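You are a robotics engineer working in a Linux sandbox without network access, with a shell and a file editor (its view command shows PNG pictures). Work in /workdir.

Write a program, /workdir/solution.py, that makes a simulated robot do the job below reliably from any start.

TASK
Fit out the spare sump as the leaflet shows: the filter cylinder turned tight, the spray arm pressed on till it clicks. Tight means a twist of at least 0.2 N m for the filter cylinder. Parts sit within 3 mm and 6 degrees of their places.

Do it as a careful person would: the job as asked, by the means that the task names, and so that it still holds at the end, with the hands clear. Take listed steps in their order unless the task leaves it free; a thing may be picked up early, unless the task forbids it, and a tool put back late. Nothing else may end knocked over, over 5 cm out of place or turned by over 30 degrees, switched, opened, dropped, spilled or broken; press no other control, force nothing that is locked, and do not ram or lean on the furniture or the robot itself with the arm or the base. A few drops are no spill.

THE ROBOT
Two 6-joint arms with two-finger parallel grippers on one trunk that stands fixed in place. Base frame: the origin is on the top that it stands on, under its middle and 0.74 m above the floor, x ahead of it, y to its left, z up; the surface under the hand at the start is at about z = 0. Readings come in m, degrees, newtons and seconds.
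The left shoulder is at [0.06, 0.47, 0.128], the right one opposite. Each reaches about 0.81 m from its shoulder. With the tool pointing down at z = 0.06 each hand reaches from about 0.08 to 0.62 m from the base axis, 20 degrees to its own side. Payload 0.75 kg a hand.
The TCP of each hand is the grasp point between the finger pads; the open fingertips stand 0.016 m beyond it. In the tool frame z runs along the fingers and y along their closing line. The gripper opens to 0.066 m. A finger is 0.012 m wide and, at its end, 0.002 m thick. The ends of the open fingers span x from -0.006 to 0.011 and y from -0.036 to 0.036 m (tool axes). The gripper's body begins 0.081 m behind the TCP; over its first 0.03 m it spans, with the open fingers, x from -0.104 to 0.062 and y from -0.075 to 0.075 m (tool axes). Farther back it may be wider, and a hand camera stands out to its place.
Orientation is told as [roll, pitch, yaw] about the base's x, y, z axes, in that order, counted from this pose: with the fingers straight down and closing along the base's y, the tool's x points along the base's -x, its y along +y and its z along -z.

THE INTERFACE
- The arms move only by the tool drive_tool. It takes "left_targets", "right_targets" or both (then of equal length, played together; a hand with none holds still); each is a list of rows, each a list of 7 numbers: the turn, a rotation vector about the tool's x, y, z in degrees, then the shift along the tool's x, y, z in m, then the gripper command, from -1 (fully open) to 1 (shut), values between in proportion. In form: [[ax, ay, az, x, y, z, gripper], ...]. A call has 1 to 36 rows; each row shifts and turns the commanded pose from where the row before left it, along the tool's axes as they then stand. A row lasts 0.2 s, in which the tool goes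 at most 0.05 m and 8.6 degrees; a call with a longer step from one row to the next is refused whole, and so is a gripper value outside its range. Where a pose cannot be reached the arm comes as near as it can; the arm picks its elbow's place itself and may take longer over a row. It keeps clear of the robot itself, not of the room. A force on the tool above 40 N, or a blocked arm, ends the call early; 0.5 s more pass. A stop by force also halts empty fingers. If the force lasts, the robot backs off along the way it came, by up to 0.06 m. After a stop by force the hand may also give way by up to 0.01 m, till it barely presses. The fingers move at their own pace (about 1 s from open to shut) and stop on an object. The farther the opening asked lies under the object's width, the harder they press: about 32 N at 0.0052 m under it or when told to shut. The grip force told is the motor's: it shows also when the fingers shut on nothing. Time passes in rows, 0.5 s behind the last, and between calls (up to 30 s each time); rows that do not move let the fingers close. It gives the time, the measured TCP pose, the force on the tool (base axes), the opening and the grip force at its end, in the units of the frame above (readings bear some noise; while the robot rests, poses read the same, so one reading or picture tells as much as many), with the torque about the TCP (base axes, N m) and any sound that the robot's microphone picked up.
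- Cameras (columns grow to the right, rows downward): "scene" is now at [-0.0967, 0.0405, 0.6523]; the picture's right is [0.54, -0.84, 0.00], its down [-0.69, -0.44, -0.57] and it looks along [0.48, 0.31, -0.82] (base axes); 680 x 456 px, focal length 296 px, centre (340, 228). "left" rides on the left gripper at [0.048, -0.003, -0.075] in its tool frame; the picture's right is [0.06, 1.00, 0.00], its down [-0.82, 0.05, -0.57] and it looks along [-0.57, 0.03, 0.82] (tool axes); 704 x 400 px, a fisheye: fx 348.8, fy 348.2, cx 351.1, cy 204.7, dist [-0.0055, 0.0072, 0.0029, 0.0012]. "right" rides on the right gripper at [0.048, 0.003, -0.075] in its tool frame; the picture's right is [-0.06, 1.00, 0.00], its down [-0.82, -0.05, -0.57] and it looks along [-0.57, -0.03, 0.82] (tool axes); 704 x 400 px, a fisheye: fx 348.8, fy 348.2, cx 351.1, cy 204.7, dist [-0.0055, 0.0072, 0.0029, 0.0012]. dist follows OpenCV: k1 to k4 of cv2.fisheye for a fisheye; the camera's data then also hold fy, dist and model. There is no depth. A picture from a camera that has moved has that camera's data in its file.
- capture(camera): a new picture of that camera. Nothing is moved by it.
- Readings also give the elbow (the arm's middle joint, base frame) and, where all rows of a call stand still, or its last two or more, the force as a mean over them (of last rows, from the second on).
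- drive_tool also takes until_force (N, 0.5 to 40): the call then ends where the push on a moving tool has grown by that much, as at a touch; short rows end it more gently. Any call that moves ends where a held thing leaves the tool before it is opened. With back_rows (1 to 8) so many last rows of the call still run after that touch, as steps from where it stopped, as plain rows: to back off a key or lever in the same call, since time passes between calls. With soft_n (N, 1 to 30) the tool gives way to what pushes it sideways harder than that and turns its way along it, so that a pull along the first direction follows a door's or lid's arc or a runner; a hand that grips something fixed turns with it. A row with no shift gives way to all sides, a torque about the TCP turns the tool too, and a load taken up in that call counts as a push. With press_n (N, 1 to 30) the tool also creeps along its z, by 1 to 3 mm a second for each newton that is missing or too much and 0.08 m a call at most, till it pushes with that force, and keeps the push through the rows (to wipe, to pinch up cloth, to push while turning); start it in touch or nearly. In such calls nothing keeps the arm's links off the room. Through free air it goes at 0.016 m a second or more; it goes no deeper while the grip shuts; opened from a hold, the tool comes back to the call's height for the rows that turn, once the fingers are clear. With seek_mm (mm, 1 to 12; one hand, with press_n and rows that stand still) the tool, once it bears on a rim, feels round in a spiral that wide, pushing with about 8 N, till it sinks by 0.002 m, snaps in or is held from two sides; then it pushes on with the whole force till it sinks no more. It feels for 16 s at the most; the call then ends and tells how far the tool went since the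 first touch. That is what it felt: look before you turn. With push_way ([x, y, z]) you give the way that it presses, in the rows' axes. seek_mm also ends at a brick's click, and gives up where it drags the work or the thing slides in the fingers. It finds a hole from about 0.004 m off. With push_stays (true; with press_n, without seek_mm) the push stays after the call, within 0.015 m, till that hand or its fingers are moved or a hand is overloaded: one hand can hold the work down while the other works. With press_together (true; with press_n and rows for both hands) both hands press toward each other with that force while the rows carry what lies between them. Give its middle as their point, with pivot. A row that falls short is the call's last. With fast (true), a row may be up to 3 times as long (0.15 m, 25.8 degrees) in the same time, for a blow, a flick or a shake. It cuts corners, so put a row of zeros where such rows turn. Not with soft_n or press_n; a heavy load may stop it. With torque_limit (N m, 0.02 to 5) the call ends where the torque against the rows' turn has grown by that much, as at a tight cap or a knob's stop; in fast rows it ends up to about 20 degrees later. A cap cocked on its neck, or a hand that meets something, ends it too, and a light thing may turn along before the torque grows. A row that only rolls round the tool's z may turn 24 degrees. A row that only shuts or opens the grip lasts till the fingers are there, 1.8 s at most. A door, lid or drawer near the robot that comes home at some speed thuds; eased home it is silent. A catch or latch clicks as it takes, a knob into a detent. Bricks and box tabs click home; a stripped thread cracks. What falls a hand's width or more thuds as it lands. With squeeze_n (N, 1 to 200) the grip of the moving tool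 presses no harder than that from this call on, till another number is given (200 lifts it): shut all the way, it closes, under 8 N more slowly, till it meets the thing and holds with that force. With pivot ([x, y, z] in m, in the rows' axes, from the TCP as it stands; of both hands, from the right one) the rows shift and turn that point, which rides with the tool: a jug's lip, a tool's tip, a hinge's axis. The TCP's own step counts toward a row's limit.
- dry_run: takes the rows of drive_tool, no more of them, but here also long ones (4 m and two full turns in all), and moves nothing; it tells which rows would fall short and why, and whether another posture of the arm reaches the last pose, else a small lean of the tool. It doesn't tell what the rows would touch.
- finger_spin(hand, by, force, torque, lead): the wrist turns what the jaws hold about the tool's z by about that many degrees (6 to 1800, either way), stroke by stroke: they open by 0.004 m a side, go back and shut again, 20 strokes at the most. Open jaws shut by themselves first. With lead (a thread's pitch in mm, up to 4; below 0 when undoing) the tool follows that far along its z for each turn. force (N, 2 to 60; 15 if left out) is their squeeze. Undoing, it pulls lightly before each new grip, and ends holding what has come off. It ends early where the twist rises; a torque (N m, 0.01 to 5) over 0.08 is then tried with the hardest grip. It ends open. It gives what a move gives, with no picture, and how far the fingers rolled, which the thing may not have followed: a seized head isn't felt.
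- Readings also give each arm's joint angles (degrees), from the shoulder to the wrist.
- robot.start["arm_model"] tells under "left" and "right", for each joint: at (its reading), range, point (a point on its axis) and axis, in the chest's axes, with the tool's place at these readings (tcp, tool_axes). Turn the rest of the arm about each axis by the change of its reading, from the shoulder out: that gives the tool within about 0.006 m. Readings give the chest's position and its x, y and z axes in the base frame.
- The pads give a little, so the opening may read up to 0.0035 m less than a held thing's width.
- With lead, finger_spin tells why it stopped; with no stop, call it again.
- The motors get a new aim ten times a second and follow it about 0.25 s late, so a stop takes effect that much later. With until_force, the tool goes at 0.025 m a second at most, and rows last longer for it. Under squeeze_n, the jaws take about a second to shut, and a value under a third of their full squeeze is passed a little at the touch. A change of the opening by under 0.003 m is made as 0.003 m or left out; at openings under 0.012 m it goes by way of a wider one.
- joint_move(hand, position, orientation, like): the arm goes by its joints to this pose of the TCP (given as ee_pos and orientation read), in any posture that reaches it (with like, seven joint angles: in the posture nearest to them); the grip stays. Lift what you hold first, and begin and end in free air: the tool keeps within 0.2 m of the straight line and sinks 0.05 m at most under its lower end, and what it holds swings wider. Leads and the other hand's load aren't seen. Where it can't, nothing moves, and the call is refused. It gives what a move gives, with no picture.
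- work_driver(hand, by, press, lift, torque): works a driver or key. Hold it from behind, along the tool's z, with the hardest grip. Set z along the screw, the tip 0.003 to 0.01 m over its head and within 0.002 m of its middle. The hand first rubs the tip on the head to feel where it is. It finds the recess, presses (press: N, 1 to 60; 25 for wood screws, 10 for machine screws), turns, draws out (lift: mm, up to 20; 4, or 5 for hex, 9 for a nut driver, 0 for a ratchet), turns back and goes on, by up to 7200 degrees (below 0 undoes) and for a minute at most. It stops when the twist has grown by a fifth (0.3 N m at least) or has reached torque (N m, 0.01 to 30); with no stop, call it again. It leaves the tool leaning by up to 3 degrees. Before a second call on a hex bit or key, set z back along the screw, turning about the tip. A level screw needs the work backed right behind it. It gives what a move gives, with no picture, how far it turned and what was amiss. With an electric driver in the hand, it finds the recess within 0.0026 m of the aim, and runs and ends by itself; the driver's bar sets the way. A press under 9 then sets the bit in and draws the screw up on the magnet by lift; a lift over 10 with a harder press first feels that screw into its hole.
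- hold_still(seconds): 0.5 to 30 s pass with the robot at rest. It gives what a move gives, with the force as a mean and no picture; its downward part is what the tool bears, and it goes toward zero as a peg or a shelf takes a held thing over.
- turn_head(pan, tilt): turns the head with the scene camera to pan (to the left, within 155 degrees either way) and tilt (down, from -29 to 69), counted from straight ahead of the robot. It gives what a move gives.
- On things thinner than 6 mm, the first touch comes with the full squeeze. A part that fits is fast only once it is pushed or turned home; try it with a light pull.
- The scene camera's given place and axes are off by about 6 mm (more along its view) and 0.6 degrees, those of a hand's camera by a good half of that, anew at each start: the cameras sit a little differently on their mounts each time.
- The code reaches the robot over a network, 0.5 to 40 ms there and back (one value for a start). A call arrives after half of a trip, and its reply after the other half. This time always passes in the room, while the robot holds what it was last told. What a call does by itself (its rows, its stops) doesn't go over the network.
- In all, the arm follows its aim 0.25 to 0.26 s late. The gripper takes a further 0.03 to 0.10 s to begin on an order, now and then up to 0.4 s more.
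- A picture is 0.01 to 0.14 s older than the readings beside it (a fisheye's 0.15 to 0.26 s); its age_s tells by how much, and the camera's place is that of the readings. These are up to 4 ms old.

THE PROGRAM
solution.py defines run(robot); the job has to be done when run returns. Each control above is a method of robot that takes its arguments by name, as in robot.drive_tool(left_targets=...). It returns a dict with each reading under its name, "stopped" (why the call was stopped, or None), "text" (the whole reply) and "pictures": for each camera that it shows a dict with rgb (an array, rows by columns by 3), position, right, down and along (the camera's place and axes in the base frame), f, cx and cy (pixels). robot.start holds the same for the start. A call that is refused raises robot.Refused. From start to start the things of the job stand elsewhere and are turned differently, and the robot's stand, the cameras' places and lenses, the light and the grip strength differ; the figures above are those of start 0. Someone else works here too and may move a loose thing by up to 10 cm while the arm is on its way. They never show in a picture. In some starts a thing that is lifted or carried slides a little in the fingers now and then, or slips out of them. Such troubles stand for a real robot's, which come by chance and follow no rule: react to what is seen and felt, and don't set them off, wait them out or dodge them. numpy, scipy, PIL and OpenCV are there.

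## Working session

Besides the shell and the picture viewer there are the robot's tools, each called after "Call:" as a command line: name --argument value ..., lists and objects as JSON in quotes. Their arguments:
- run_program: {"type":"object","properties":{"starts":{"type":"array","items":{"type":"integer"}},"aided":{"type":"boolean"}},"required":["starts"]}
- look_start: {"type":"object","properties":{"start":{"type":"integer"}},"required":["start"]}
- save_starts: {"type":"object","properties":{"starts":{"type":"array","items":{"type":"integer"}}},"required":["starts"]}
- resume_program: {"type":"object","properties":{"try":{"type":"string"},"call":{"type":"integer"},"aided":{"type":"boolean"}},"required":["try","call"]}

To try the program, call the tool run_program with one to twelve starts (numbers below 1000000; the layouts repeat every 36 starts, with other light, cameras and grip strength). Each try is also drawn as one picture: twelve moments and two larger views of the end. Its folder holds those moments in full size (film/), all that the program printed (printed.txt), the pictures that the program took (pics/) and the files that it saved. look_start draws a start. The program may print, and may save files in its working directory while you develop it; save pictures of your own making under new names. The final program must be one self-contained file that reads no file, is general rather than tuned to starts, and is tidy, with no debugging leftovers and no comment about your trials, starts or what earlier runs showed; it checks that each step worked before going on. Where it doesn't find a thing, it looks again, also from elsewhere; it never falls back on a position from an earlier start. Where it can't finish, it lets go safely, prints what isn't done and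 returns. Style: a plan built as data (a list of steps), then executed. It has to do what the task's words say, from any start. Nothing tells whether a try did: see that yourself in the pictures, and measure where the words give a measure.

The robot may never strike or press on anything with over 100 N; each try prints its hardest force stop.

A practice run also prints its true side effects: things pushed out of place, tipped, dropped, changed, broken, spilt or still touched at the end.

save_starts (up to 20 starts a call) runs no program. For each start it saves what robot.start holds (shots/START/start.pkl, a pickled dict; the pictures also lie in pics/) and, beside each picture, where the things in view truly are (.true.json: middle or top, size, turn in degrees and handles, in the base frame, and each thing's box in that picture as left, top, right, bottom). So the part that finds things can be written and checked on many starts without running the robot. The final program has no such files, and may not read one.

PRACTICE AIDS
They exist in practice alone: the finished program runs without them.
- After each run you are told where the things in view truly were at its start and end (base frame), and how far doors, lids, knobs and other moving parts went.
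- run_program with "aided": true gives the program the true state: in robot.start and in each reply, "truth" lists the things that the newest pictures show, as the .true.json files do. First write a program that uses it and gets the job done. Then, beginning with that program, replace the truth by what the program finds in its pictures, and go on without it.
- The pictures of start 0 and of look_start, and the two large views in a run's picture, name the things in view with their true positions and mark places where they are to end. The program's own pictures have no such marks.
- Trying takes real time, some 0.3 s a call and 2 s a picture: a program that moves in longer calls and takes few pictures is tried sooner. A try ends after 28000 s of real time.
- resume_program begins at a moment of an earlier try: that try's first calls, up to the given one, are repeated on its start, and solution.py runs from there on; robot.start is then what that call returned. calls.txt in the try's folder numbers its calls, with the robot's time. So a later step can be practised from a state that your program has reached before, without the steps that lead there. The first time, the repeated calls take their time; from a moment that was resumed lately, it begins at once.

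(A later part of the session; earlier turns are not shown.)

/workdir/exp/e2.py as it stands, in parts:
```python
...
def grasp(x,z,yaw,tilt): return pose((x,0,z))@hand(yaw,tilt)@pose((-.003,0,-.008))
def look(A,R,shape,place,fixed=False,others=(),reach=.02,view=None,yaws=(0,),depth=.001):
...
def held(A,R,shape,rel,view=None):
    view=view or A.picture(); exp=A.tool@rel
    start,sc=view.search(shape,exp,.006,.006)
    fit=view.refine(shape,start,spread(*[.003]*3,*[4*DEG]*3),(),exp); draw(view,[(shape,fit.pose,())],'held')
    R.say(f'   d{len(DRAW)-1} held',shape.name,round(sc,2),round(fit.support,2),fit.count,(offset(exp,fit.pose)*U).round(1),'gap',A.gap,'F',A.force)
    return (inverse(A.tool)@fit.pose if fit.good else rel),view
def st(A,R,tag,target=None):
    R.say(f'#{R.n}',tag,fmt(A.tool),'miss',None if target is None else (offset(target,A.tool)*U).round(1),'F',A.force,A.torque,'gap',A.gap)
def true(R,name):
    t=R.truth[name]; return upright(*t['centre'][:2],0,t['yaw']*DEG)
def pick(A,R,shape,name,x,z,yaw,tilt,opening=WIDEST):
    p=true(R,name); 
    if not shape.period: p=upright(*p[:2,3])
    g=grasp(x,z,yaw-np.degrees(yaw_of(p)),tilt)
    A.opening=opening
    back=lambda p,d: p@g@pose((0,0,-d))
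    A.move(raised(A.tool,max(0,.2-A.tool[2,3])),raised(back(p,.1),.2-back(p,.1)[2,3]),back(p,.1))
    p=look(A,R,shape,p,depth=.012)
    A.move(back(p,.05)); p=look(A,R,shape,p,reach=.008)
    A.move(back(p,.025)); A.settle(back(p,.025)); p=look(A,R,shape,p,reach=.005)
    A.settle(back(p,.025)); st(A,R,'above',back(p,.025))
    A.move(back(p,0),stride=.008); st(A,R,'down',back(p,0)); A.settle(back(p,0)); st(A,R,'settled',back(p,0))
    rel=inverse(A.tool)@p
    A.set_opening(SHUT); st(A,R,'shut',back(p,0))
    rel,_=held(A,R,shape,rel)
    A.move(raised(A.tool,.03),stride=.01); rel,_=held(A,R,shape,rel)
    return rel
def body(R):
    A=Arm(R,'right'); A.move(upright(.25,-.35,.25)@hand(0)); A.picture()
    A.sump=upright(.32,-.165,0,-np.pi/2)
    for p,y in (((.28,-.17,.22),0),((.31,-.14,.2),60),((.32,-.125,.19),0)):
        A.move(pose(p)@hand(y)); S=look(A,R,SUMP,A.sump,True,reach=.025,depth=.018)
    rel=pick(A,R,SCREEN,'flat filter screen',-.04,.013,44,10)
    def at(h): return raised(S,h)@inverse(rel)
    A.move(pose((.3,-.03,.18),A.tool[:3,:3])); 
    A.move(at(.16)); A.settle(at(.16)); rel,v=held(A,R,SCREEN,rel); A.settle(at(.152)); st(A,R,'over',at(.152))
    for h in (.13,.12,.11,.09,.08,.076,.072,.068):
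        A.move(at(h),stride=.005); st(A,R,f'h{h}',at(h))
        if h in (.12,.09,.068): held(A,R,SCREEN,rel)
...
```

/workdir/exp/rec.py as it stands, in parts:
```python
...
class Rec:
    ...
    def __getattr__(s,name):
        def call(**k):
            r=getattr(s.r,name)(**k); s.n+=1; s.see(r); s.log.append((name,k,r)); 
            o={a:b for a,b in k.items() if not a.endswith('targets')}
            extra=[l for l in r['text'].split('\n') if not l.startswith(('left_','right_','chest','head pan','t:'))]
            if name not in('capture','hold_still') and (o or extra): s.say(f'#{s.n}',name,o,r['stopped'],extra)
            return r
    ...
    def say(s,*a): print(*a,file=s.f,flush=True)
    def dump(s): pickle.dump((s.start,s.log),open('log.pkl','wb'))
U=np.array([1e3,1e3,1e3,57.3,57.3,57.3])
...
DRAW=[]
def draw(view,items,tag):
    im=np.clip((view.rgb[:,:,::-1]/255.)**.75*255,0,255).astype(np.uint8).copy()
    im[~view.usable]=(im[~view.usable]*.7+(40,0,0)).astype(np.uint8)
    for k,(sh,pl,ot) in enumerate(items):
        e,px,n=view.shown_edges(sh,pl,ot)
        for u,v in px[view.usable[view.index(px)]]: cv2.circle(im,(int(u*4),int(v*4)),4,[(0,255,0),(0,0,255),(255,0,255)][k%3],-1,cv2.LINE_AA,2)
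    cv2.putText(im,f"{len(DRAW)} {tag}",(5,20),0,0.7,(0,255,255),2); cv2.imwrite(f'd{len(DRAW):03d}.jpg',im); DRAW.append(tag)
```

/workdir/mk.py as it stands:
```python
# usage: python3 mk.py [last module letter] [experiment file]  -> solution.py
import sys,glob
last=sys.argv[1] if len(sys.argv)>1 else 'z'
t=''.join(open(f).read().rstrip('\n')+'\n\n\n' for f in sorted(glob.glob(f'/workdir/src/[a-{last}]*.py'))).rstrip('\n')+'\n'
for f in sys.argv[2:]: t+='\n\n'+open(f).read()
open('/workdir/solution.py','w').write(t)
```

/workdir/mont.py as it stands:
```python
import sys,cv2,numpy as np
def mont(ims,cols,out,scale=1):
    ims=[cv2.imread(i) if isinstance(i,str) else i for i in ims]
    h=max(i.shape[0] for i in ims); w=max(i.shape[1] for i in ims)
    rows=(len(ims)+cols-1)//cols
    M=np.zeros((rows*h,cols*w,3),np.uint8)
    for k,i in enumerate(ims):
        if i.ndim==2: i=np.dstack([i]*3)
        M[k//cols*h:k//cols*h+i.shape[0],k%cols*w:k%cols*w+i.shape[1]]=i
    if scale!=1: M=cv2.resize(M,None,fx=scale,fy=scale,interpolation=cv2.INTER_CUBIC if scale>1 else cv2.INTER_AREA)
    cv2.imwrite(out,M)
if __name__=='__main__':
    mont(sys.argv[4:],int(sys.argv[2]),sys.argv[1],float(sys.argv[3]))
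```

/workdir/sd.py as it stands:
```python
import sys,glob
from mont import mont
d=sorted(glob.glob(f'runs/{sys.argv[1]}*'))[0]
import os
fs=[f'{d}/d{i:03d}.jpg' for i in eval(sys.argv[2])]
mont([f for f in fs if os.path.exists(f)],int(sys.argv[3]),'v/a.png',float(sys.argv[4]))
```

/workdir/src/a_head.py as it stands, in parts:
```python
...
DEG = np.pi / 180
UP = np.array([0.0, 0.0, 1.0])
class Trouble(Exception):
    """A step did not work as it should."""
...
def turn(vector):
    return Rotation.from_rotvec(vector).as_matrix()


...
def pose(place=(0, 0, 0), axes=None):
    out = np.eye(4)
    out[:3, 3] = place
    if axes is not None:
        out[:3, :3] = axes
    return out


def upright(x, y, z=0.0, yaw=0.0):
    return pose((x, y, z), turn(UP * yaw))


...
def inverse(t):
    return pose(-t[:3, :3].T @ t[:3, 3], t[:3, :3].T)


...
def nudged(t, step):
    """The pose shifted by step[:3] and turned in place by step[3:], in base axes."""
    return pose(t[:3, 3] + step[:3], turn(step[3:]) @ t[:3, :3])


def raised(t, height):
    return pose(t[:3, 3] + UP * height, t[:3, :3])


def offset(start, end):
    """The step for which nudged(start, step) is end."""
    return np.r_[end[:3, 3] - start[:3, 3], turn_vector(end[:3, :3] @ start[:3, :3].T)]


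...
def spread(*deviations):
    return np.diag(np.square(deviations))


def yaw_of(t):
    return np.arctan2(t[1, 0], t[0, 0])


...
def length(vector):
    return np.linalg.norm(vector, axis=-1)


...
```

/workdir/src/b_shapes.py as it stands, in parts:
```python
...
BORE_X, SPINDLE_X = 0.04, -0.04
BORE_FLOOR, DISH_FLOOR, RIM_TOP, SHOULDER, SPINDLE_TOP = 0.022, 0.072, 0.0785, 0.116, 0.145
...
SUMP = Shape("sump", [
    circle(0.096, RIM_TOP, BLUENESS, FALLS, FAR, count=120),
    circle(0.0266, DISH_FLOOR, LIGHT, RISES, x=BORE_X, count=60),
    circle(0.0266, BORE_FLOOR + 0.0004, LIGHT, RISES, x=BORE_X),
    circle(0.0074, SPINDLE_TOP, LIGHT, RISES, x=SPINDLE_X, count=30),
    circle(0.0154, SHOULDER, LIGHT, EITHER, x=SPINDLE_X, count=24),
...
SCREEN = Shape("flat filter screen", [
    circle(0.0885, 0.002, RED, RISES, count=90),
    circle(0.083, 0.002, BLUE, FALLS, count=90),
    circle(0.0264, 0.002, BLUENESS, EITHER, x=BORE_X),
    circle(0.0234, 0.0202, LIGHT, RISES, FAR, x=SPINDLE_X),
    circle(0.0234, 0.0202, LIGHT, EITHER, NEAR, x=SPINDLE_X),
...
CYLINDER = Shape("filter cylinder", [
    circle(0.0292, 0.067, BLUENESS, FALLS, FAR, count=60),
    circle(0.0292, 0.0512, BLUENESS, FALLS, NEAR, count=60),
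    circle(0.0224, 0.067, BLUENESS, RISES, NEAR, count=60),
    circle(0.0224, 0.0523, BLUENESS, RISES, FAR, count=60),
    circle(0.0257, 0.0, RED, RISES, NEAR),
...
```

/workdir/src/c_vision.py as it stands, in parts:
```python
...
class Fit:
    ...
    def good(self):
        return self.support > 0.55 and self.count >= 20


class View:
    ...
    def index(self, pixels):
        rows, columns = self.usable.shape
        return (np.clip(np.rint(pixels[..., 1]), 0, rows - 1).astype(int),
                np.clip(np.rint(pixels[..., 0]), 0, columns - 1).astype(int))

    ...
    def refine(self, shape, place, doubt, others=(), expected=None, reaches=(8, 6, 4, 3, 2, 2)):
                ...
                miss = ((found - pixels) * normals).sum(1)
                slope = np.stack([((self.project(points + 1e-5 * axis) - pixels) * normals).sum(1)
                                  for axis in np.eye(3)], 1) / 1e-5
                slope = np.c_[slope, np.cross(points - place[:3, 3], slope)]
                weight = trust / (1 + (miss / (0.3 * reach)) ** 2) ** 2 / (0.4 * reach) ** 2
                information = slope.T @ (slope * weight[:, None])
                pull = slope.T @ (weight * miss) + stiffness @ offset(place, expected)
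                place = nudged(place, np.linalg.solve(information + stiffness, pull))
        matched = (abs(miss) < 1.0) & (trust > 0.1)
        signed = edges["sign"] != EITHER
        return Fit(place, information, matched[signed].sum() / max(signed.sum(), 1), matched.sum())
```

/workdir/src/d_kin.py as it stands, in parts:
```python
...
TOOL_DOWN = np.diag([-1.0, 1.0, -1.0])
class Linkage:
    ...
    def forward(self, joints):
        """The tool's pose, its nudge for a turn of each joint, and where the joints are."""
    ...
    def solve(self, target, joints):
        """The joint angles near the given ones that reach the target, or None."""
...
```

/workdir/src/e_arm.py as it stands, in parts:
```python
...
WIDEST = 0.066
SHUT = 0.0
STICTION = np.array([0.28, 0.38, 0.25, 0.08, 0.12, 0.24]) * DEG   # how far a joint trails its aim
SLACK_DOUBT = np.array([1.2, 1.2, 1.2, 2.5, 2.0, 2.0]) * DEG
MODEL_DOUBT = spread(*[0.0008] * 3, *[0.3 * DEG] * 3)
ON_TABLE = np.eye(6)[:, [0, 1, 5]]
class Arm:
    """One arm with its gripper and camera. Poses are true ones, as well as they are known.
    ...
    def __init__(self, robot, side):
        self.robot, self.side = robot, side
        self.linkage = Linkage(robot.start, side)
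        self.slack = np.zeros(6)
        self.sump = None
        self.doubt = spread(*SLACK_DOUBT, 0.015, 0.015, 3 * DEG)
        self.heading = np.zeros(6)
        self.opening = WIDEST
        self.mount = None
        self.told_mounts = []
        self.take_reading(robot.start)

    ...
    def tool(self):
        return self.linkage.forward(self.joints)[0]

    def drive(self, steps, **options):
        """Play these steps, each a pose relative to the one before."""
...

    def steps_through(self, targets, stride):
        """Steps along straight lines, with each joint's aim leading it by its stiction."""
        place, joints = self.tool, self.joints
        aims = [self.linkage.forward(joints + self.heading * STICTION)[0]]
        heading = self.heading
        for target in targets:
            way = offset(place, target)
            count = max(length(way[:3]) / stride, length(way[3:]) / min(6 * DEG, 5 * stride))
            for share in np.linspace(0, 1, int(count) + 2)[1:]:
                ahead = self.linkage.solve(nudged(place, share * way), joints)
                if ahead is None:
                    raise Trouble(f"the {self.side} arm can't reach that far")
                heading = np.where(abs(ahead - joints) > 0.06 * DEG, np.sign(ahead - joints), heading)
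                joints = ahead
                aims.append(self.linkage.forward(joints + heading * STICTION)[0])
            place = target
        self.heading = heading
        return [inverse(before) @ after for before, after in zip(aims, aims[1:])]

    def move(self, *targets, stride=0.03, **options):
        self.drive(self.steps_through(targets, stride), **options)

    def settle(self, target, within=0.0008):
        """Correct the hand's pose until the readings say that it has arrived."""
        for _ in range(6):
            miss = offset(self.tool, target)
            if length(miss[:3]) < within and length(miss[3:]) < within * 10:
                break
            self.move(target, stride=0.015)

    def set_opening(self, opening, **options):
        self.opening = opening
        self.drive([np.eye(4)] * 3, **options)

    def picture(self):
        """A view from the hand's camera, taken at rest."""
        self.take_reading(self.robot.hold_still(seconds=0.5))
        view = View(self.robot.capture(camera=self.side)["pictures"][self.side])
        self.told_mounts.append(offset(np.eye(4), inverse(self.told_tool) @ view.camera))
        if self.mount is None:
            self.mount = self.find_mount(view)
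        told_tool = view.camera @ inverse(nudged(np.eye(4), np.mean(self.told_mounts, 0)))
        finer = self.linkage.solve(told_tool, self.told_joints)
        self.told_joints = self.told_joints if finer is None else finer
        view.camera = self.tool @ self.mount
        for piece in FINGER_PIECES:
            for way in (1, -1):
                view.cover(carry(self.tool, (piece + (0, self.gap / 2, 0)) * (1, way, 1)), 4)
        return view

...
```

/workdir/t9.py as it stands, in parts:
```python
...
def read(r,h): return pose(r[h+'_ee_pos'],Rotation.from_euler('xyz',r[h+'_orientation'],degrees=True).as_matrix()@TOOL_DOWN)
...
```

```bash
cd /workdir && python3 - <<'EOF'
p='src/e_arm.py'; t=open(p).read()
t=t.replace('''        self.told_mounts.append(offset(np.eye(4), inverse(self.told_tool) @ view.camera))
''','').replace('''        told_tool = view.camera @ inverse(nudged(np.eye(4), np.mean(self.told_mounts, 0)))
        finer = self.linkage.solve(told_tool, self.told_joints)
        self.told_joints = self.told_joints if finer is None else finer
''','').replace("        self.told_mounts = []\n","")
open(p,'w').write(t)
p='exp/rec.py'; t=open(p).read()
t=t.replace("'chest','head pan','t:')","'chest','head pan','t:','right joints','left joints','stops so far','stopped in')")
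open(p,'w').write(t)
EOF
cat > exp/e3.py <<'EOF'
def hand(yaw,tilt=0): return pose(axes=turn(UP*yaw*DEG)@TOOL_DOWN@turn(np.array([0,-tilt*DEG,0])))
def body(R):
    A=Arm(R,'right'); rng=np.random.default_rng(0)
    for P in ((.25,-.3,.2),(.32,-.1,.18),(.36,.0,.14)):
      T0=pose(P)@hand(30); A.move(T0)
      for n,k in ((1,1),(4,1),(8,1),(4,.6)):
        E=[]
        for trial in range(5):
            T=nudged(T0,np.r_[rng.normal(0,.003,3),rng.normal(0,.01,3)]); e=[]
            for it in range(3):
                q=A.joints; r=length((A.tool[:3,3]-A.linkage.shoulder)[:2])
                f=k*np.array([.3,.05+1.4*r,.35,.1,.15,.28])*DEG
                qt=A.linkage.solve(T,q); hd=np.where(abs(qt-q)>np.array([.05,.05,.08,.1,.1,.2])*DEG,np.sign(qt-q),A.heading)
                aims=[A.linkage.forward(x)[0] for x in np.linspace(q+A.heading*f,qt+hd*f,n+1)]; A.heading=hd
                A.drive([inverse(a)@b for a,b in zip(aims,aims[1:])]); m=offset(T,A.tool)*U; e+=[length(m[:2]),abs(m[2]),length(m[3:])]
            E.append(e)
        R.say(P,n,k,np.sqrt(np.mean(np.square(E),0)).round(2).reshape(3,3).T.tolist())
def run(robot):
    R=Rec(robot)
    try: body(R)
    finally: R.dump()
EOF
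python3 mk.py e exp/rec.py exp/e3.py
```

```text
(no output)
```

Call:
run_program --starts '[2]'

```text
start 2: the program crashed; ended at 204 s after 153 calls; force stops 0; side effects: none; picture: runs/010_start2/film.png
truly, at the start (base frame, m): flat filter screen middle [0.289, 0.066, 0.011], turned 171.0 degrees; bearing ring middle [0.275, -0.395, 0.006], turned -15.0 degrees; strainer basket middle [0.365, -0.492, 0.028], turned -73.0 degrees; short spray arm middle [0.36, -0.323, 0.013], turned -1.0 degrees; filter cylinder middle [0.45, -0.415, 0.034], turned -75.0 degrees; thumb nut middle [0.26, -0.651, 0.124], turned -90.0 degrees; leaflet middle [0.618, 0.525, 0.133], turned -90.0 degrees; scrap tray middle [0.26, -0.537, 0.013], turned -92.0 degrees; chrome cover middle [0.385, 0.31, 0.011], turned 90.0 degrees; stem cap middle [0.24, 0.465, 0.008], turned 90.0 degrees; chrome cover middle [0.465, 0.307, 0.011], turned 90.0 degrees; pump housing middle [0.247, -0.705, 0.111], turned -90.0 degrees; chrome cover middle [0.305, 0.307, 0.011], turned 90.0 degrees; thumb nut middle [0.26, -0.759, 0.124], turned -90.0 degrees; blue handwheel middle [0.406, 0.222, 0.008], turned -90.0 degrees; green handwheel middle [0.32, 0.222, 0.008], turned -56.0 degrees
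truly, at the end (base frame, m): flat filter screen middle [0.289, 0.066, 0.011], turned 171.0 degrees; bearing ring middle [0.275, -0.395, 0.006], turned -15.0 degrees; short spray arm middle [0.36, -0.323, 0.013], turned -1.0 degrees; filter cylinder middle [0.45, -0.415, 0.034], turned -75.0 degrees; green handwheel middle [0.32, 0.222, 0.008], turned -56.0 degrees; blue handwheel middle [0.406, 0.222, 0.008], turned -90.0 degrees; red handwheel middle [0.492, 0.222, 0.008], turned -73.0 degrees; leaflet middle [0.619, -0.165, 0.133], turned -90.0 degrees; leaflet middle [0.618, 0.525, 0.133], turned -90.0 degrees; chrome cover middle [0.385, 0.31, 0.011], turned 90.0 degrees; stem cap middle [0.24, 0.465, 0.008], turned 90.0 degrees; chrome cover middle [0.465, 0.307, 0.011], turned 90.0 degrees; chrome cover middle [0.305, 0.307, 0.011], turned 90.0 degrees
Traceback (most recent call last):
  File "solution.py", line 680, in run
    try: body(R)
         ~~~~^^^
  File "solution.py", line 673, in body
    qt=A.linkage.solve(T,q); hd=np.where(abs(qt-q)>np.array([.05,.05,.08,.1,.1,.2])*DEG,np.sign(qt-q),A.heading)
                                             ~~^~
TypeError: unsupported operand type(s) for -: 'NoneType' and 'float'
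```

```bash
cd /workdir && cat runs/010*/log.txt
```

```text
(0.25, -0.3, 0.2) 1 1 [[1.07, 0.73, 0.77], [1.41, 0.76, 1.31], [0.4, 0.45, 0.54]]
(0.25, -0.3, 0.2) 4 1 [[0.91, 0.98, 1.33], [1.08, 0.79, 0.68], [0.42, 0.36, 0.39]]
(0.25, -0.3, 0.2) 8 1 [[1.44, 1.45, 0.95], [1.78, 1.13, 1.49], [0.54, 0.41, 0.52]]
(0.25, -0.3, 0.2) 4 0.6 [[1.92, 1.13, 0.91], [1.74, 0.71, 1.2], [0.54, 0.38, 0.29]]
(0.32, -0.1, 0.18) 1 1 [[0.96, 1.05, 1.46], [1.89, 1.58, 1.58], [0.4, 0.37, 0.48]]
(0.32, -0.1, 0.18) 4 1 [[0.9, 1.14, 1.15], [1.39, 1.33, 1.58], [0.39, 0.26, 0.56]]
(0.32, -0.1, 0.18) 8 1 [[1.75, 1.0, 1.42], [1.52, 0.91, 1.41], [0.43, 0.38, 0.5]]
(0.32, -0.1, 0.18) 4 0.6 [[1.18, 1.38, 1.48], [0.89, 0.32, 0.73], [0.35, 0.46, 0.43]]
(0.36, 0.0, 0.14) 1 1 [[1.5, 1.49, 1.18], [1.34, 1.32, 1.4], [0.36, 0.51, 0.36]]
(0.36, 0.0, 0.14) 4 1 [[1.13, 1.15, 1.32], [1.34, 4.11, 3.74], [0.38, 0.46, 0.59]]
```

```bash
cd /workdir && python3 - <<'EOF'
import cv2,numpy as np
from mont import mont
ims=[]
for i,(x,y) in ((13,(350,60)),(14,(350,90)),(15,(350,130)),(17,(350,150))):
    im=cv2.imread(f'runs/009_start22/d{i:03d}.jpg')[max(0,y-125):max(0,y-125)+250,x-125:x+125]; ims.append(cv2.resize(im,None,fx=2.6,fy=2.6,interpolation=cv2.INTER_CUBIC))
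mont(ims,2,'v/a.png')
EOF
```

```text
(no output)
```

View /workdir/v/a.png

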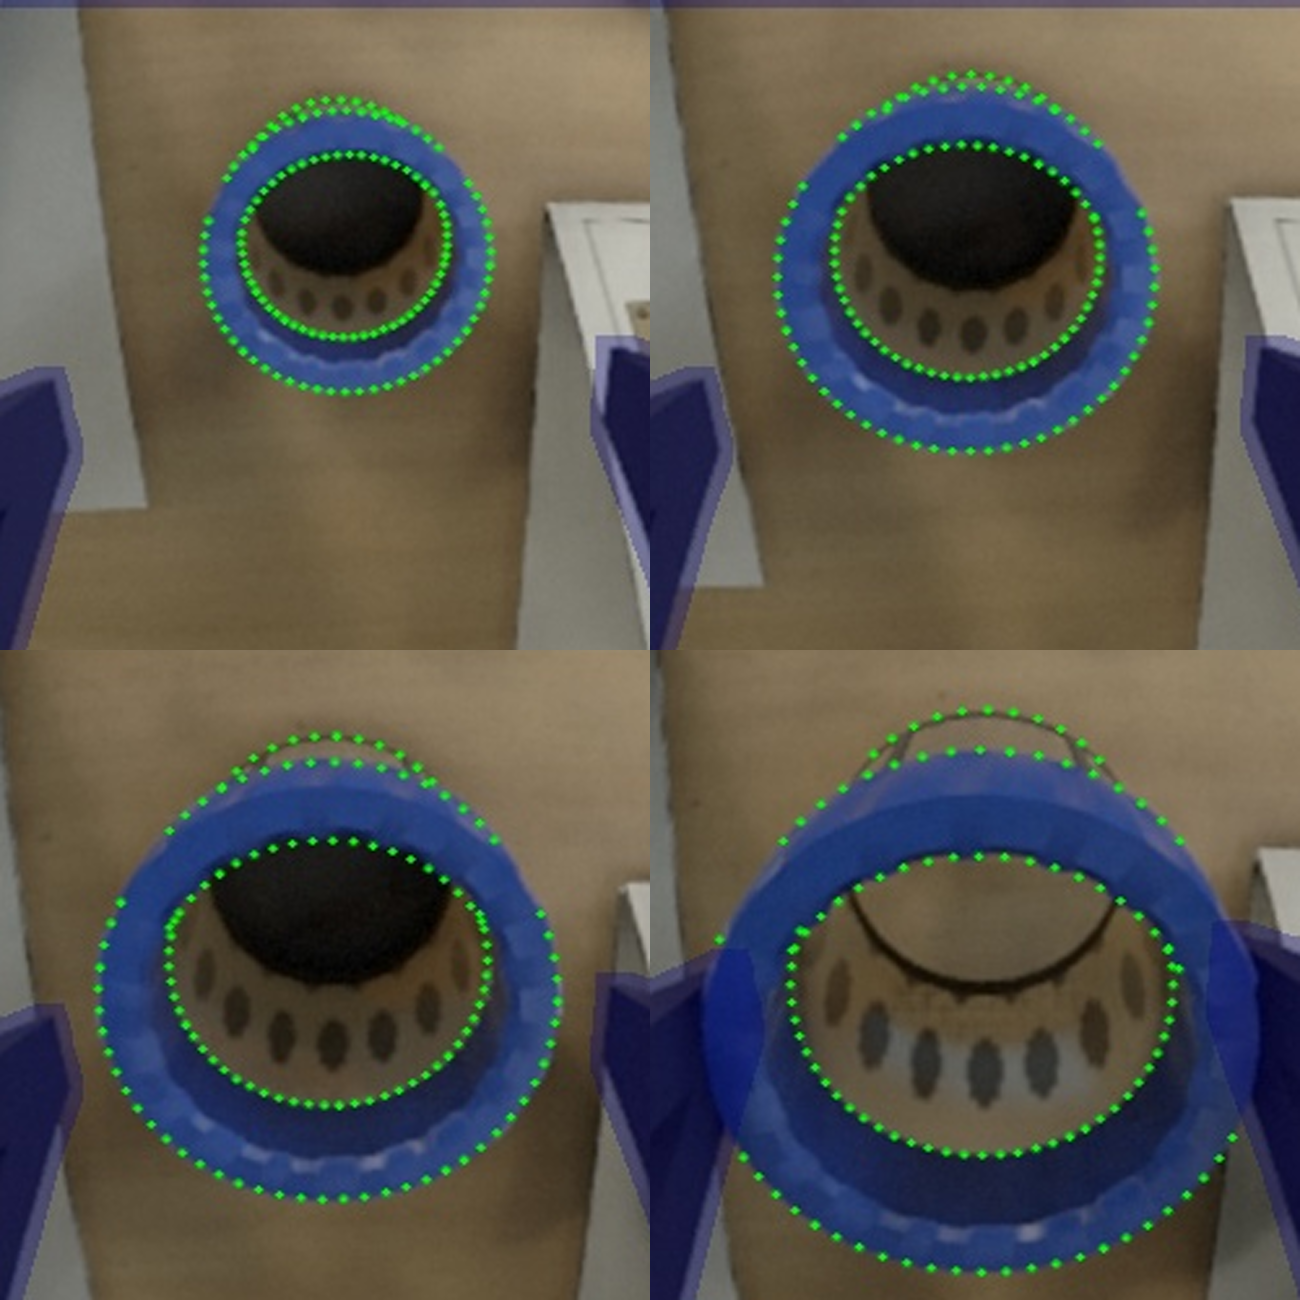

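```bash
cd /workdir && python3 - <<'EOF'
p='src/e_arm.py'; t=open(p).read()
t=t.replace('''STICTION = np.array([0.28, 0.38, 0.25, 0.08, 0.12, 0.24]) * DEG   # how far a joint trails its aim
''','''JITTER = np.array([0.05, 0.05, 0.08, 0.1, 0.1, 0.2]) * DEG
''').replace("spread(*[0.0008] * 3, *[0.3 * DEG] * 3)","spread(*[0.0013] * 3, *[0.4 * DEG] * 3)")
a=t.index("    def steps_through"); b=t.index("    def set_opening")
t=t[:a]+'''    def steps_through(self, targets, stride):
        """Steps along straight lines, with each joint's aim leading it by its stiction."""
        place, joints, heading = self.tool, self.joints, self.heading
        reach = length(place[:2, 3] - self.linkage.shoulder[:2])
        stiction = np.array([0.26, 0.04 + 1.2 * reach, 0.28, 0.08, 0.12, 0.24]) * DEG
        aims = [self.linkage.forward(joints + heading * stiction)[0]]
        for target in targets:
            way = offset(place, target)
            count = max(length(way[:3]) / stride, length(way[3:]) / min(6 * DEG, 5 * stride))
            for share in np.linspace(0, 1, int(count) + 2)[1:]:
                ahead = self.linkage.solve(nudged(place, share * way), joints)
                if ahead is None:
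                    raise Trouble(f"the {self.side} arm can't reach that far")
                heading = np.where(abs(ahead - joints) > JITTER, np.sign(ahead - joints), heading)
                joints = ahead
                aims.append(self.linkage.forward(joints + heading * stiction)[0])
            place = target
        self.heading = heading
        return [inverse(before) @ after for before, after in zip(aims, aims[1:])]

    def move(self, *targets, stride=0.03, **options):
        self.drive(self.steps_through(targets, stride), **options)

    def settle(self, target, within=0.0008):
        """Correct the hand's pose until the readings say that it has arrived."""
        for _ in range(8):
            miss = offset(self.tool, target)
            if max(length(miss[:2]), abs(miss[2]) / 2, length(miss[3:]) / 15) < within:
                break
            self.move(target, stride=0.015)

'''+t[b:]
open(p,'w').write(t)
p='src/c_vision.py'; t=open(p).read()
t=t.replace("self.support > 0.55 and","self.support > 0.65 and").replace("matched = (abs(miss) < 1.0) & (trust > 0.1)","tolerance = max(1.0, 0.0004 * np.median(length(slope[:, :3])))\n        matched = (abs(miss) < tolerance) & (trust > 0.1)")
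open(p,'w').write(t)
t=open('exp/e2.py').read()
t=t[:t.index('def pick')]
t=t.replace("    return p\n","    return p if fit.good else None\n")
t+='''def pick(A,R,shape,name,x,z,yaw,tilt,opening=WIDEST):
  for attempt in range(3):
    p=true(R,name); 
    if not shape.period: p=upright(*p[:2,3])
    g=grasp(x,z,yaw-np.degrees(yaw_of(p)) if attempt==0 or not shape.period else yw,tilt); yw=yaw-np.degrees(yaw_of(p)) if attempt==0 else yw
    A.opening=opening
    back=lambda p,d: p@g@pose((0,0,-d))
    A.move(raised(A.tool,max(0,.19-A.tool[2,3])),raised(back(p,.1),.19-back(p,.1)[2,3]),back(p,.1))
    p=look(A,R,shape,p,depth=.012)
    if p is None: continue
    A.move(back(p,.05)); p=look(A,R,shape,p,reach=.008)
    if p is None: continue
    A.move(back(p,.025)); p=look(A,R,shape,p,reach=.005)
    if p is None: continue
    A.settle(back(p,.025)); st(A,R,'above',back(p,.025))
    A.move(back(p,0),stride=.008); st(A,R,'down',back(p,0)); A.settle(back(p,0),.0015); st(A,R,'settled',back(p,0))
    rel=inverse(A.tool)@p
    A.set_opening(SHUT); st(A,R,'shut',back(p,0))
    rel,_=held(A,R,shape,rel)
    A.move(raised(A.tool,.03),stride=.01); rel,_=held(A,R,shape,rel)
    return rel
  raise Trouble('pick')
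def down(A,R,at,hs,shape,rel):
    for h in hs:
        A.move(at(h),stride=.005); st(A,R,f'h{h}',at(h))
        if A.force[2]>10: break
    held(A,R,shape,rel)
'''
open('exp/h.py','w').write(t)
EOF
cat > exp/e4.py <<'EOF'
def body(R):
    A=Arm(R,'right'); A.move(upright(.25,-.35,.25)@hand(0)); A.picture()
    A.sump=upright(.32,-.165,0,-np.pi/2)
    for p,y in (((.28,-.17,.22),0),((.31,-.14,.2),60),((.32,-.125,.19),0)):
        A.move(pose(p)@hand(y)); S=look(A,R,SUMP,A.sump,True,reach=.025,depth=.018)
    rel=pick(A,R,SCREEN,'flat filter screen',-.04,.013,60,15)
    def at(h): return raised(S,h)@inverse(rel)
    A.move(pose((.28,-.03,.18),A.tool[:3,:3])); 
    A.move(at(.16)); rel,v=held(A,R,SCREEN,rel); A.settle(at(.152)); st(A,R,'over',at(.152))
    down(A,R,at,(.13,.12,.11,.09,.08,.076,.072,.068,.064),SCREEN,rel)
    A.set_opening(.056); A.move(raised(A.tool,.07)); A.opening=WIDEST; A.move(pose((.29,-.18,.19))@hand(0)); 
    seated=raised(S,DISH_FLOOR); look(A,R,SCREEN,seated,others=[(SUMP,S)],reach=.006)
    rel=pick(A,R,CYLINDER,'filter cylinder',0,.059,20,0)
    A.move(raised(A.tool,.08))
    def at(h,yaw=0): return S@upright(BORE_X,0,h,(70+yaw)*DEG)@inverse(rel)
    A.move(at(.10)); rel,v=held(A,R,CYLINDER,rel)
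    sc=look(A,R,SCREEN,raised(S,DISH_FLOOR),others=[(SUMP,S),(CYLINDER,A.tool@rel)],reach=.006,view=v)
    A.move(at(.08),stride=.01); A.settle(at(.08)); st(A,R,'over',at(.08)); held(A,R,CYLINDER,rel)
    down(A,R,at,(.072,.066,.05,.03,.025,.022,.019,.016),CYLINDER,rel)
    R.say('rel',inverse(S)@A.tool@rel)
    # turn
    A.move(A.tool); A.move(A.tool)
    for i in range(4):
        A.drive([pose(axes=turn(UP*4*DEG))]*2); st(A,R,'turn')
    A.picture()
def run(robot):
    R=Rec(robot)
    try: body(R)
    finally: R.dump()
EOF
python3 mk.py e exp/rec.py exp/h.py exp/e4.py
```

```text
(no output)
```

Call:
run_program --starts '[2]' --aided true

```text
start 2: the program crashed; ended at 80 s after 76 calls; force stops 0; side effects: none; picture: runs/011_start2/film.png
truly, at the start (base frame, m): flat filter screen middle [0.289, 0.066, 0.011], turned 171.0 degrees; bearing ring middle [0.275, -0.395, 0.006], turned -15.0 degrees; strainer basket middle [0.365, -0.492, 0.028], turned -73.0 degrees; short spray arm middle [0.36, -0.323, 0.013], turned -1.0 degrees; filter cylinder middle [0.45, -0.415, 0.034], turned -75.0 degrees; thumb nut middle [0.26, -0.651, 0.124], turned -90.0 degrees; leaflet middle [0.618, 0.525, 0.133], turned -90.0 degrees; scrap tray middle [0.26, -0.537, 0.013], turned -92.0 degrees; chrome cover middle [0.385, 0.31, 0.011], turned 90.0 degrees; stem cap middle [0.24, 0.465, 0.008], turned 90.0 degrees; chrome cover middle [0.465, 0.307, 0.011], turned 90.0 degrees; pump housing middle [0.247, -0.705, 0.111], turned -90.0 degrees; chrome cover middle [0.305, 0.307, 0.011], turned 90.0 degrees; thumb nut middle [0.26, -0.759, 0.124], turned -90.0 degrees; blue handwheel middle [0.406, 0.222, 0.008], turned -90.0 degrees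; green handwheel middle [0.32, 0.222, 0.008], turned -56.0 degrees
truly, at the end (base frame, m): flat filter screen middle [0.319, -0.165, 0.083], turned -90.0 degrees; bearing ring middle [0.275, -0.395, 0.006], turned -15.0 degrees; strainer basket middle [0.365, -0.492, 0.028], turned -73.0 degrees; short spray arm middle [0.36, -0.323, 0.013], turned -1.0 degrees; filter cylinder middle [0.45, -0.415, 0.034], turned -75.0 degrees; scrap tray middle [0.26, -0.537, 0.013], turned -92.0 degrees; leaflet middle [0.514, -0.705, 0.133], turned -90.0 degrees; leaflet middle [0.619, -0.165, 0.133], turned -90.0 degrees; thumb nut middle [0.26, -0.651, 0.124], turned -90.0 degrees; leaflet middle [0.618, 0.525, 0.133], turned -90.0 degrees; chrome cover middle [0.385, 0.31, 0.011], turned 90.0 degrees; stem cap middle [0.24, 0.465, 0.008], turned 90.0 degrees; chrome cover middle [0.465, 0.307, 0.011], turned 90.0 degrees; chrome cover middle [0.305, 0.307, 0.011], turned 90.0 degrees; pump housing middle [0.247, -0.705, 0.111], turned -90.0 degrees; blue handwheel middle [0.406, 0.222, 0.008], turned -90.0 degrees
Traceback (most recent call last):
  File "solution.py", line 740, in run
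    try: body(R)
         ~~~~^^^
  File "solution.py", line 725, in body
    rel=pick(A,R,CYLINDER,'filter cylinder',0,.059,20,0)
  File "solution.py", line 705, in pick
    raise Trouble('pick')
<run_path>.Trouble: pick
```

```bash
cd /workdir && cat runs/011*/log.txt | cut -c1-200; python3 sd.py 011 "[5,6,7,8,9,10,13,15,17,18,19,20]" 3 0.7
```

```text
   d0 look sump 0.76 0.99 212 [ 309.8 -156.8   -0.1] z[-0.1  0.1] yaw-91.1 slack [-0.4 -0.1 -0.   4.5  1.2 -0.4]
   d1 look sump 0.73 0.99 149 [ 309.4 -155.8   -0.1] z[-0.1 -0.1] yaw-90.3 slack [-0.5 -0.1 -0.   4.6  1.3 -1. ]
   d2 look sump 0.8 0.91 175 [ 309.  -155.8   -0.4] z[-0. -0.] yaw-90.0 slack [-0.5 -0.2  0.   4.6  1.3 -1.5]
   d3 look flat filter screen 0.75 0.98 195 [275.1  73.2   0.2] z[ 0.1 -0.1] yaw170.9 slack [-0.6 -0.2  0.   4.5  1.3 -1.9]
   d4 look flat filter screen 0.75 0.95 180 [275.3  72.7  -0.1] z[0.1 0. ] yaw170.7 slack [-0.6 -0.2  0.1  4.5  1.3 -2. ]
   d5 look flat filter screen 0.78 0.98 179 [275.5  72.7   0.3] z[0. 0.] yaw170.7 slack [-0.6 -0.2  0.   4.5  1.3 -2. ]
#22 above [312.8  61.7  46.4] z[ 7.4 13. ] yaw-120.1 miss [0.7 0.4 0.5 0.2 0.  0.3] F [ 3.   7.4 -0.3] [-0.03 -0.01 -0.03] gap 0.0661
#23 down [316.6  65.6  22.5] z[ 7.2 13. ] yaw-120.1 miss [ 1.2 -1.4  0.7  0.2  0.2  0.2] F [-3.2 -5.8  0.1] [-0.06  0.02  0.01] gap 0.0661
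#24 settled [316.8  66.7  20.6] z[ 7.7 12.6] yaw-120.5 miss [ 1.4 -0.3 -1.2 -0.2 -0.2 -0.3] F [-3.5 -6.9 -0.1] [ 0.09 -0.03  0.05] gap 0.0661
#25 shut [317.1  68.6  21.5] z[ 7.7 12.6] yaw-120.6 miss [ 1.8  1.6 -0.3 -0.1 -0.2 -0.4] F [0.  0.5 0.9] [-0.06  0.01  0.03] gap 0.0456
   d6 held flat filter screen 0.61 0.97 133 [ 1.6  0.1 -0.2  0.2 -0.1 -0.3] gap 0.0456 F [0.4 0.3 0. ]
   d7 held flat filter screen 0.62 0.99 134 [ 0.   0.  -0.1  0.3 -0.2  0. ] gap 0.0456 F [ 1.  -0.1 -3.7]
   d8 held flat filter screen 0.46 0.83 119 [-0.3 -0.1 -0.   0.1 -0.2 -0.8] gap 0.0456 F [-4.  -3.8 -2.9]
#40 over [ 307.8 -116.2  171.5] z[-13.6   4.8] yaw-20.2 miss [-0.3 -0.7 -0.5 -0.3  0.3  0.1] F [-0.6 -0.5 -0.5] [ 0.06 -0.05  0.  ] gap 0.0456
#41 h0.13 [ 309.2 -114.4  152.1] z[-13.2   5.4] yaw-20.2 miss [ 1.1  1.1  2.1  0.3 -0.2 -0.1] F [0.5 0.7 0.7] [-0.06  0.02 -0.04] gap 0.0456
#42 h0.12 [ 308.2 -115.4  140.5] z[-13.3   5.3] yaw-20.6 miss [ 0.1  0.1  0.6  0.1 -0.1 -0.4] F [1.2 0.6 1. ] [-0.03  0.03 -0.03] gap 0.0456
#43 h0.11 [ 308.7 -116.5  130.5] z[-13.3   5.1] yaw-20.2 miss [ 0.6 -0.9  0.5 -0.  -0.1  0. ] F [ 0.1 -0.1  1.8] [-0.05  0.   -0.04] gap 0.0456
#44 h0.09 [ 309.6 -116.3  108.8] z[-13.2   5.1] yaw-20.4 miss [ 1.4 -0.8 -1.1 -0.  -0.2 -0.2] F [0.9 0.3 0.4] [-0.04  0.    0.  ] gap 0.0456
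#45 h0.08 [ 309.7 -116.   100.3] z[-13.6   5. ] yaw-20.7 miss [ 1.6 -0.4  0.3 -0.2  0.3 -0.4] F [ 1.1 -0.6  1.8] [-0.07  0.03 -0.05] gap 0.0456
#46 h0.076 [ 309.7 -116.1   96.1] z[-13.5   5.1] yaw-20.4 miss [ 1.5 -0.5  0.1 -0.   0.1 -0.2] F [ 0.1 -0.6  1.4] [-0.04 -0.01 -0.05] gap 0.0456
#47 h0.072 [ 309.5 -116.    93.2] z[-13.4   5.3] yaw-20.4 miss [ 1.4 -0.5  1.2  0.1  0.  -0.2] F [2.3 0.5 9.1] [-0.32  0.16  0.  ] gap 0.0456
#48 h0.068 [ 309.5 -116.1   93. ] z[-13.2   5.4] yaw-20.3 miss [ 1.4 -0.5  5.1  0.3 -0.2 -0.1] F [ 1.6 -1.9 12.7] [-0.24  0.19  0.1 ] gap 0.0456
   d9 held flat filter screen 0.25 0.46 56 [ 1.  -1.1  0.7  0.5  0.4 -1.2] gap 0.0456 F [ 0.5 -1.3 13.7]
   d10 look flat filter screen 0.85 0.73 137 [ 308.8 -157.5   72.8] z[ 0.1 -0. ] yaw-88.1 slack [-0.6 -0.3  0.3  4.5  1.2 -1.9]
   d11 look filter cylinder 0.93 0.77 72 [ 444.7 -405.1   -0.3] z[-0.2 -0.1] yaw-0.0 slack [-0.6 -0.3  0.3  4.5  1.2 -1.9]
   d12 look filter cylinder 0.99 0.58 70 [ 444.7 -405.1   -0.3] z[-0.2 -0.1] yaw-0.0 slack [-0.6 -0.3  0.3  4.5  1.2 -1.9]
   d13 look filter cylinder 0.99 0.86 102 [ 444.5 -405.6   -0.3] z[-0.1 -0.1] yaw1.2 slack [-0.6 -0.3  0.3  4.4  1.3 -1.9]
   d14 look filter cylinder 0.99 0.75 91 [ 444.2 -405.7    0.2] z[-0.   0.1] yaw4.4 slack [-0.6 -0.3  0.3  4.5  1.2 -1.9]
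   d15 look filter cylinder 0.97 0.61 76 [ 444.2 -405.7    0.2] z[-0.   0.1] yaw4.4 slack [-0.6 -0.3  0.3  4.5  1.2 -1.9]
   d16 look filter cylinder 0.99 0.86 99 [ 444.3 -405.3   -0.3] z[-0.  -0.1] yaw1.3 slack [-0.6 -0.3  0.3  4.5  1.3 -1.9]
   d17 look filter cylinder 0.99 0.65 78 [ 444.3 -405.3   -0.3] z[-0.  -0.1] yaw1.3 slack [-0.6 -0.3  0.3  4.5  1.3 -1.9]
```

View /workdir/v/a.png

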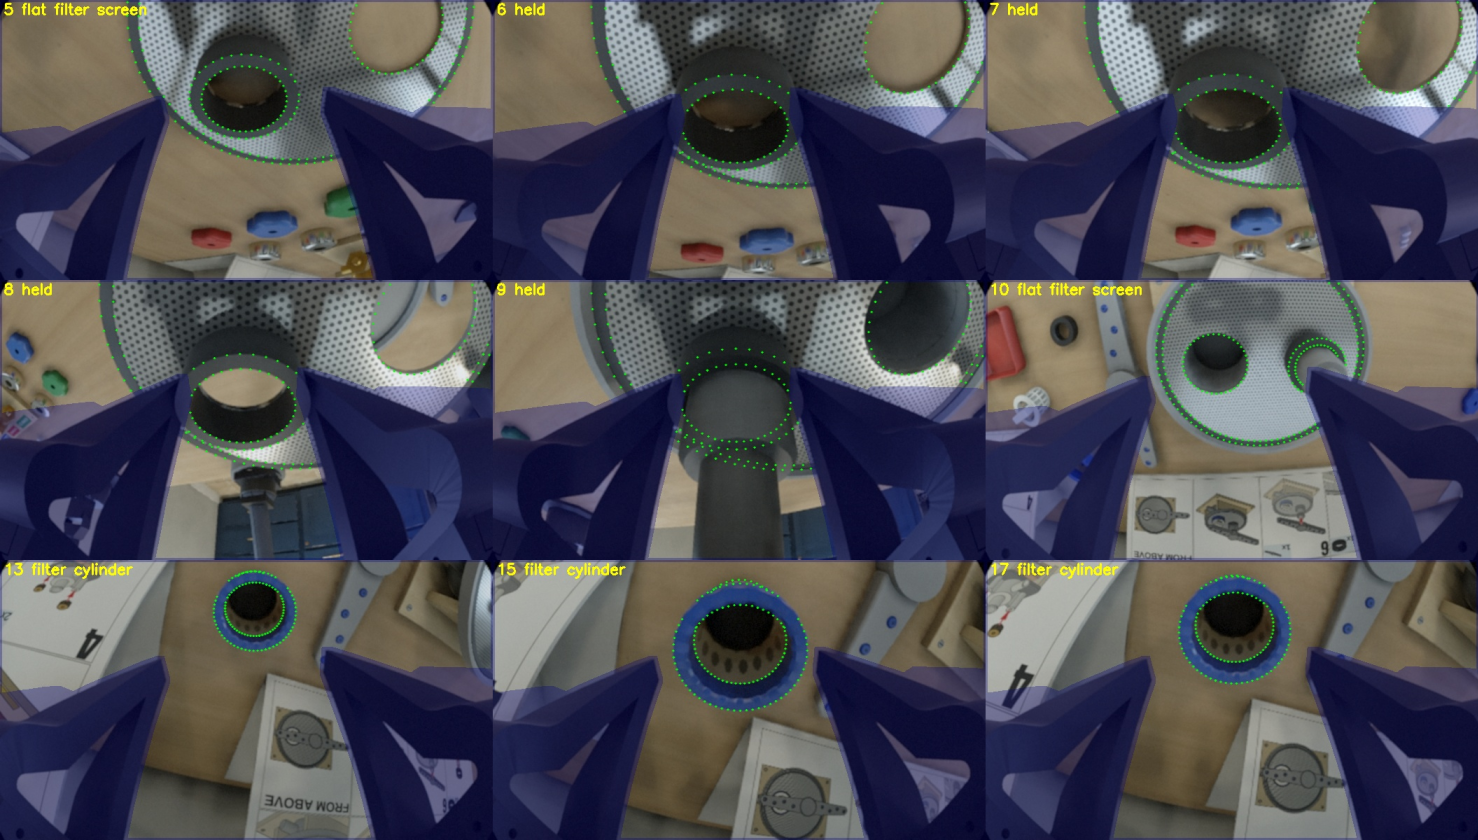

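```bash
cd /workdir && python3 - <<'EOF'
p='exp/rec.py'; t=open(p).read()
t=t.replace("def dump(s): pickle.dump((s.start,s.log),open('log.pkl','wb'))","def dump(s): pickle.dump((s.start,s.log),open('log.pkl','wb')); pickle.dump(FITS,open('fits.pkl','wb'))")
t=t.replace("DRAW=[]","DRAW=[]; FITS=[]").replace("def draw(view,items,tag):\n","def draw(view,items,tag):\n    FITS.append((tag,view.rgb.astype(np.uint8),view.camera,view.focal,view.centre,view.fisheye,np.packbits(view.usable),[(sh.name,pl,[(o.name,p) for o,p in ot]) for sh,pl,ot in items]))\n")
open(p,'w').write(t)
EOF
sed -i 's/self.support > 0.65 and/self.support > 0.5 and/' src/c_vision.py; python3 mk.py e exp/rec.py exp/h.py exp/e4.py
```

```text
(no output)
```

Call:
run_program --starts '[2]' --aided true

```text
start 2: the program ran to its end; ended at 96 s after 94 calls; force stops 0; side effects: sump cylinder is still touched; picture: runs/012_start2/film.png
truly, at the start (base frame, m): flat filter screen middle [0.289, 0.066, 0.011], turned 171.0 degrees; bearing ring middle [0.275, -0.395, 0.006], turned -15.0 degrees; strainer basket middle [0.365, -0.492, 0.028], turned -73.0 degrees; short spray arm middle [0.36, -0.323, 0.013], turned -1.0 degrees; filter cylinder middle [0.45, -0.415, 0.034], turned -75.0 degrees; thumb nut middle [0.26, -0.651, 0.124], turned -90.0 degrees; leaflet middle [0.618, 0.525, 0.133], turned -90.0 degrees; scrap tray middle [0.26, -0.537, 0.013], turned -92.0 degrees; chrome cover middle [0.385, 0.31, 0.011], turned 90.0 degrees; stem cap middle [0.24, 0.465, 0.008], turned 90.0 degrees; chrome cover middle [0.465, 0.307, 0.011], turned 90.0 degrees; pump housing middle [0.247, -0.705, 0.111], turned -90.0 degrees; chrome cover middle [0.305, 0.307, 0.011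], turned 90.0 degrees; thumb nut middle [0.26, -0.759, 0.124], turned -90.0 degrees; blue handwheel middle [0.406, 0.222, 0.008], turned -90.0 degrees; green handwheel middle [0.32, 0.222, 0.008], turned -56.0 degrees
truly, at the end (base frame, m): flat filter screen middle [0.32, -0.164, 0.083], turned -89.0 degrees; bearing ring middle [0.275, -0.395, 0.006], turned -15.0 degrees; strainer basket middle [0.365, -0.492, 0.028], turned -73.0 degrees; short spray arm middle [0.36, -0.323, 0.013], turned -1.0 degrees; filter cylinder middle [0.32, -0.205, 0.06], turned -120.0 degrees; leaflet middle [0.619, -0.165, 0.133], turned -90.0 degrees; leaflet middle [0.618, 0.525, 0.133], turned -90.0 degrees; chrome cover middle [0.385, 0.31, 0.011], turned 90.0 degrees; stem cap middle [0.24, 0.465, 0.008], turned 90.0 degrees; chrome cover middle [0.465, 0.307, 0.011], turned 90.0 degrees; chrome cover middle [0.305, 0.307, 0.011], turned 90.0 degrees; scrap tray middle [0.26, -0.537, 0.013], turned -92.0 degrees; blue handwheel middle [0.406, 0.222, 0.008], turned -90.0 degrees; green handwheel middle [0.32, 0.222, 0.008], turned -56.0 degrees; red handwheel middle [0.492, 0.222, 0.008], turned -73.0 degrees; thumb nut middle [0.26, -0.651, 0.124], turned -90.0 degrees
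```

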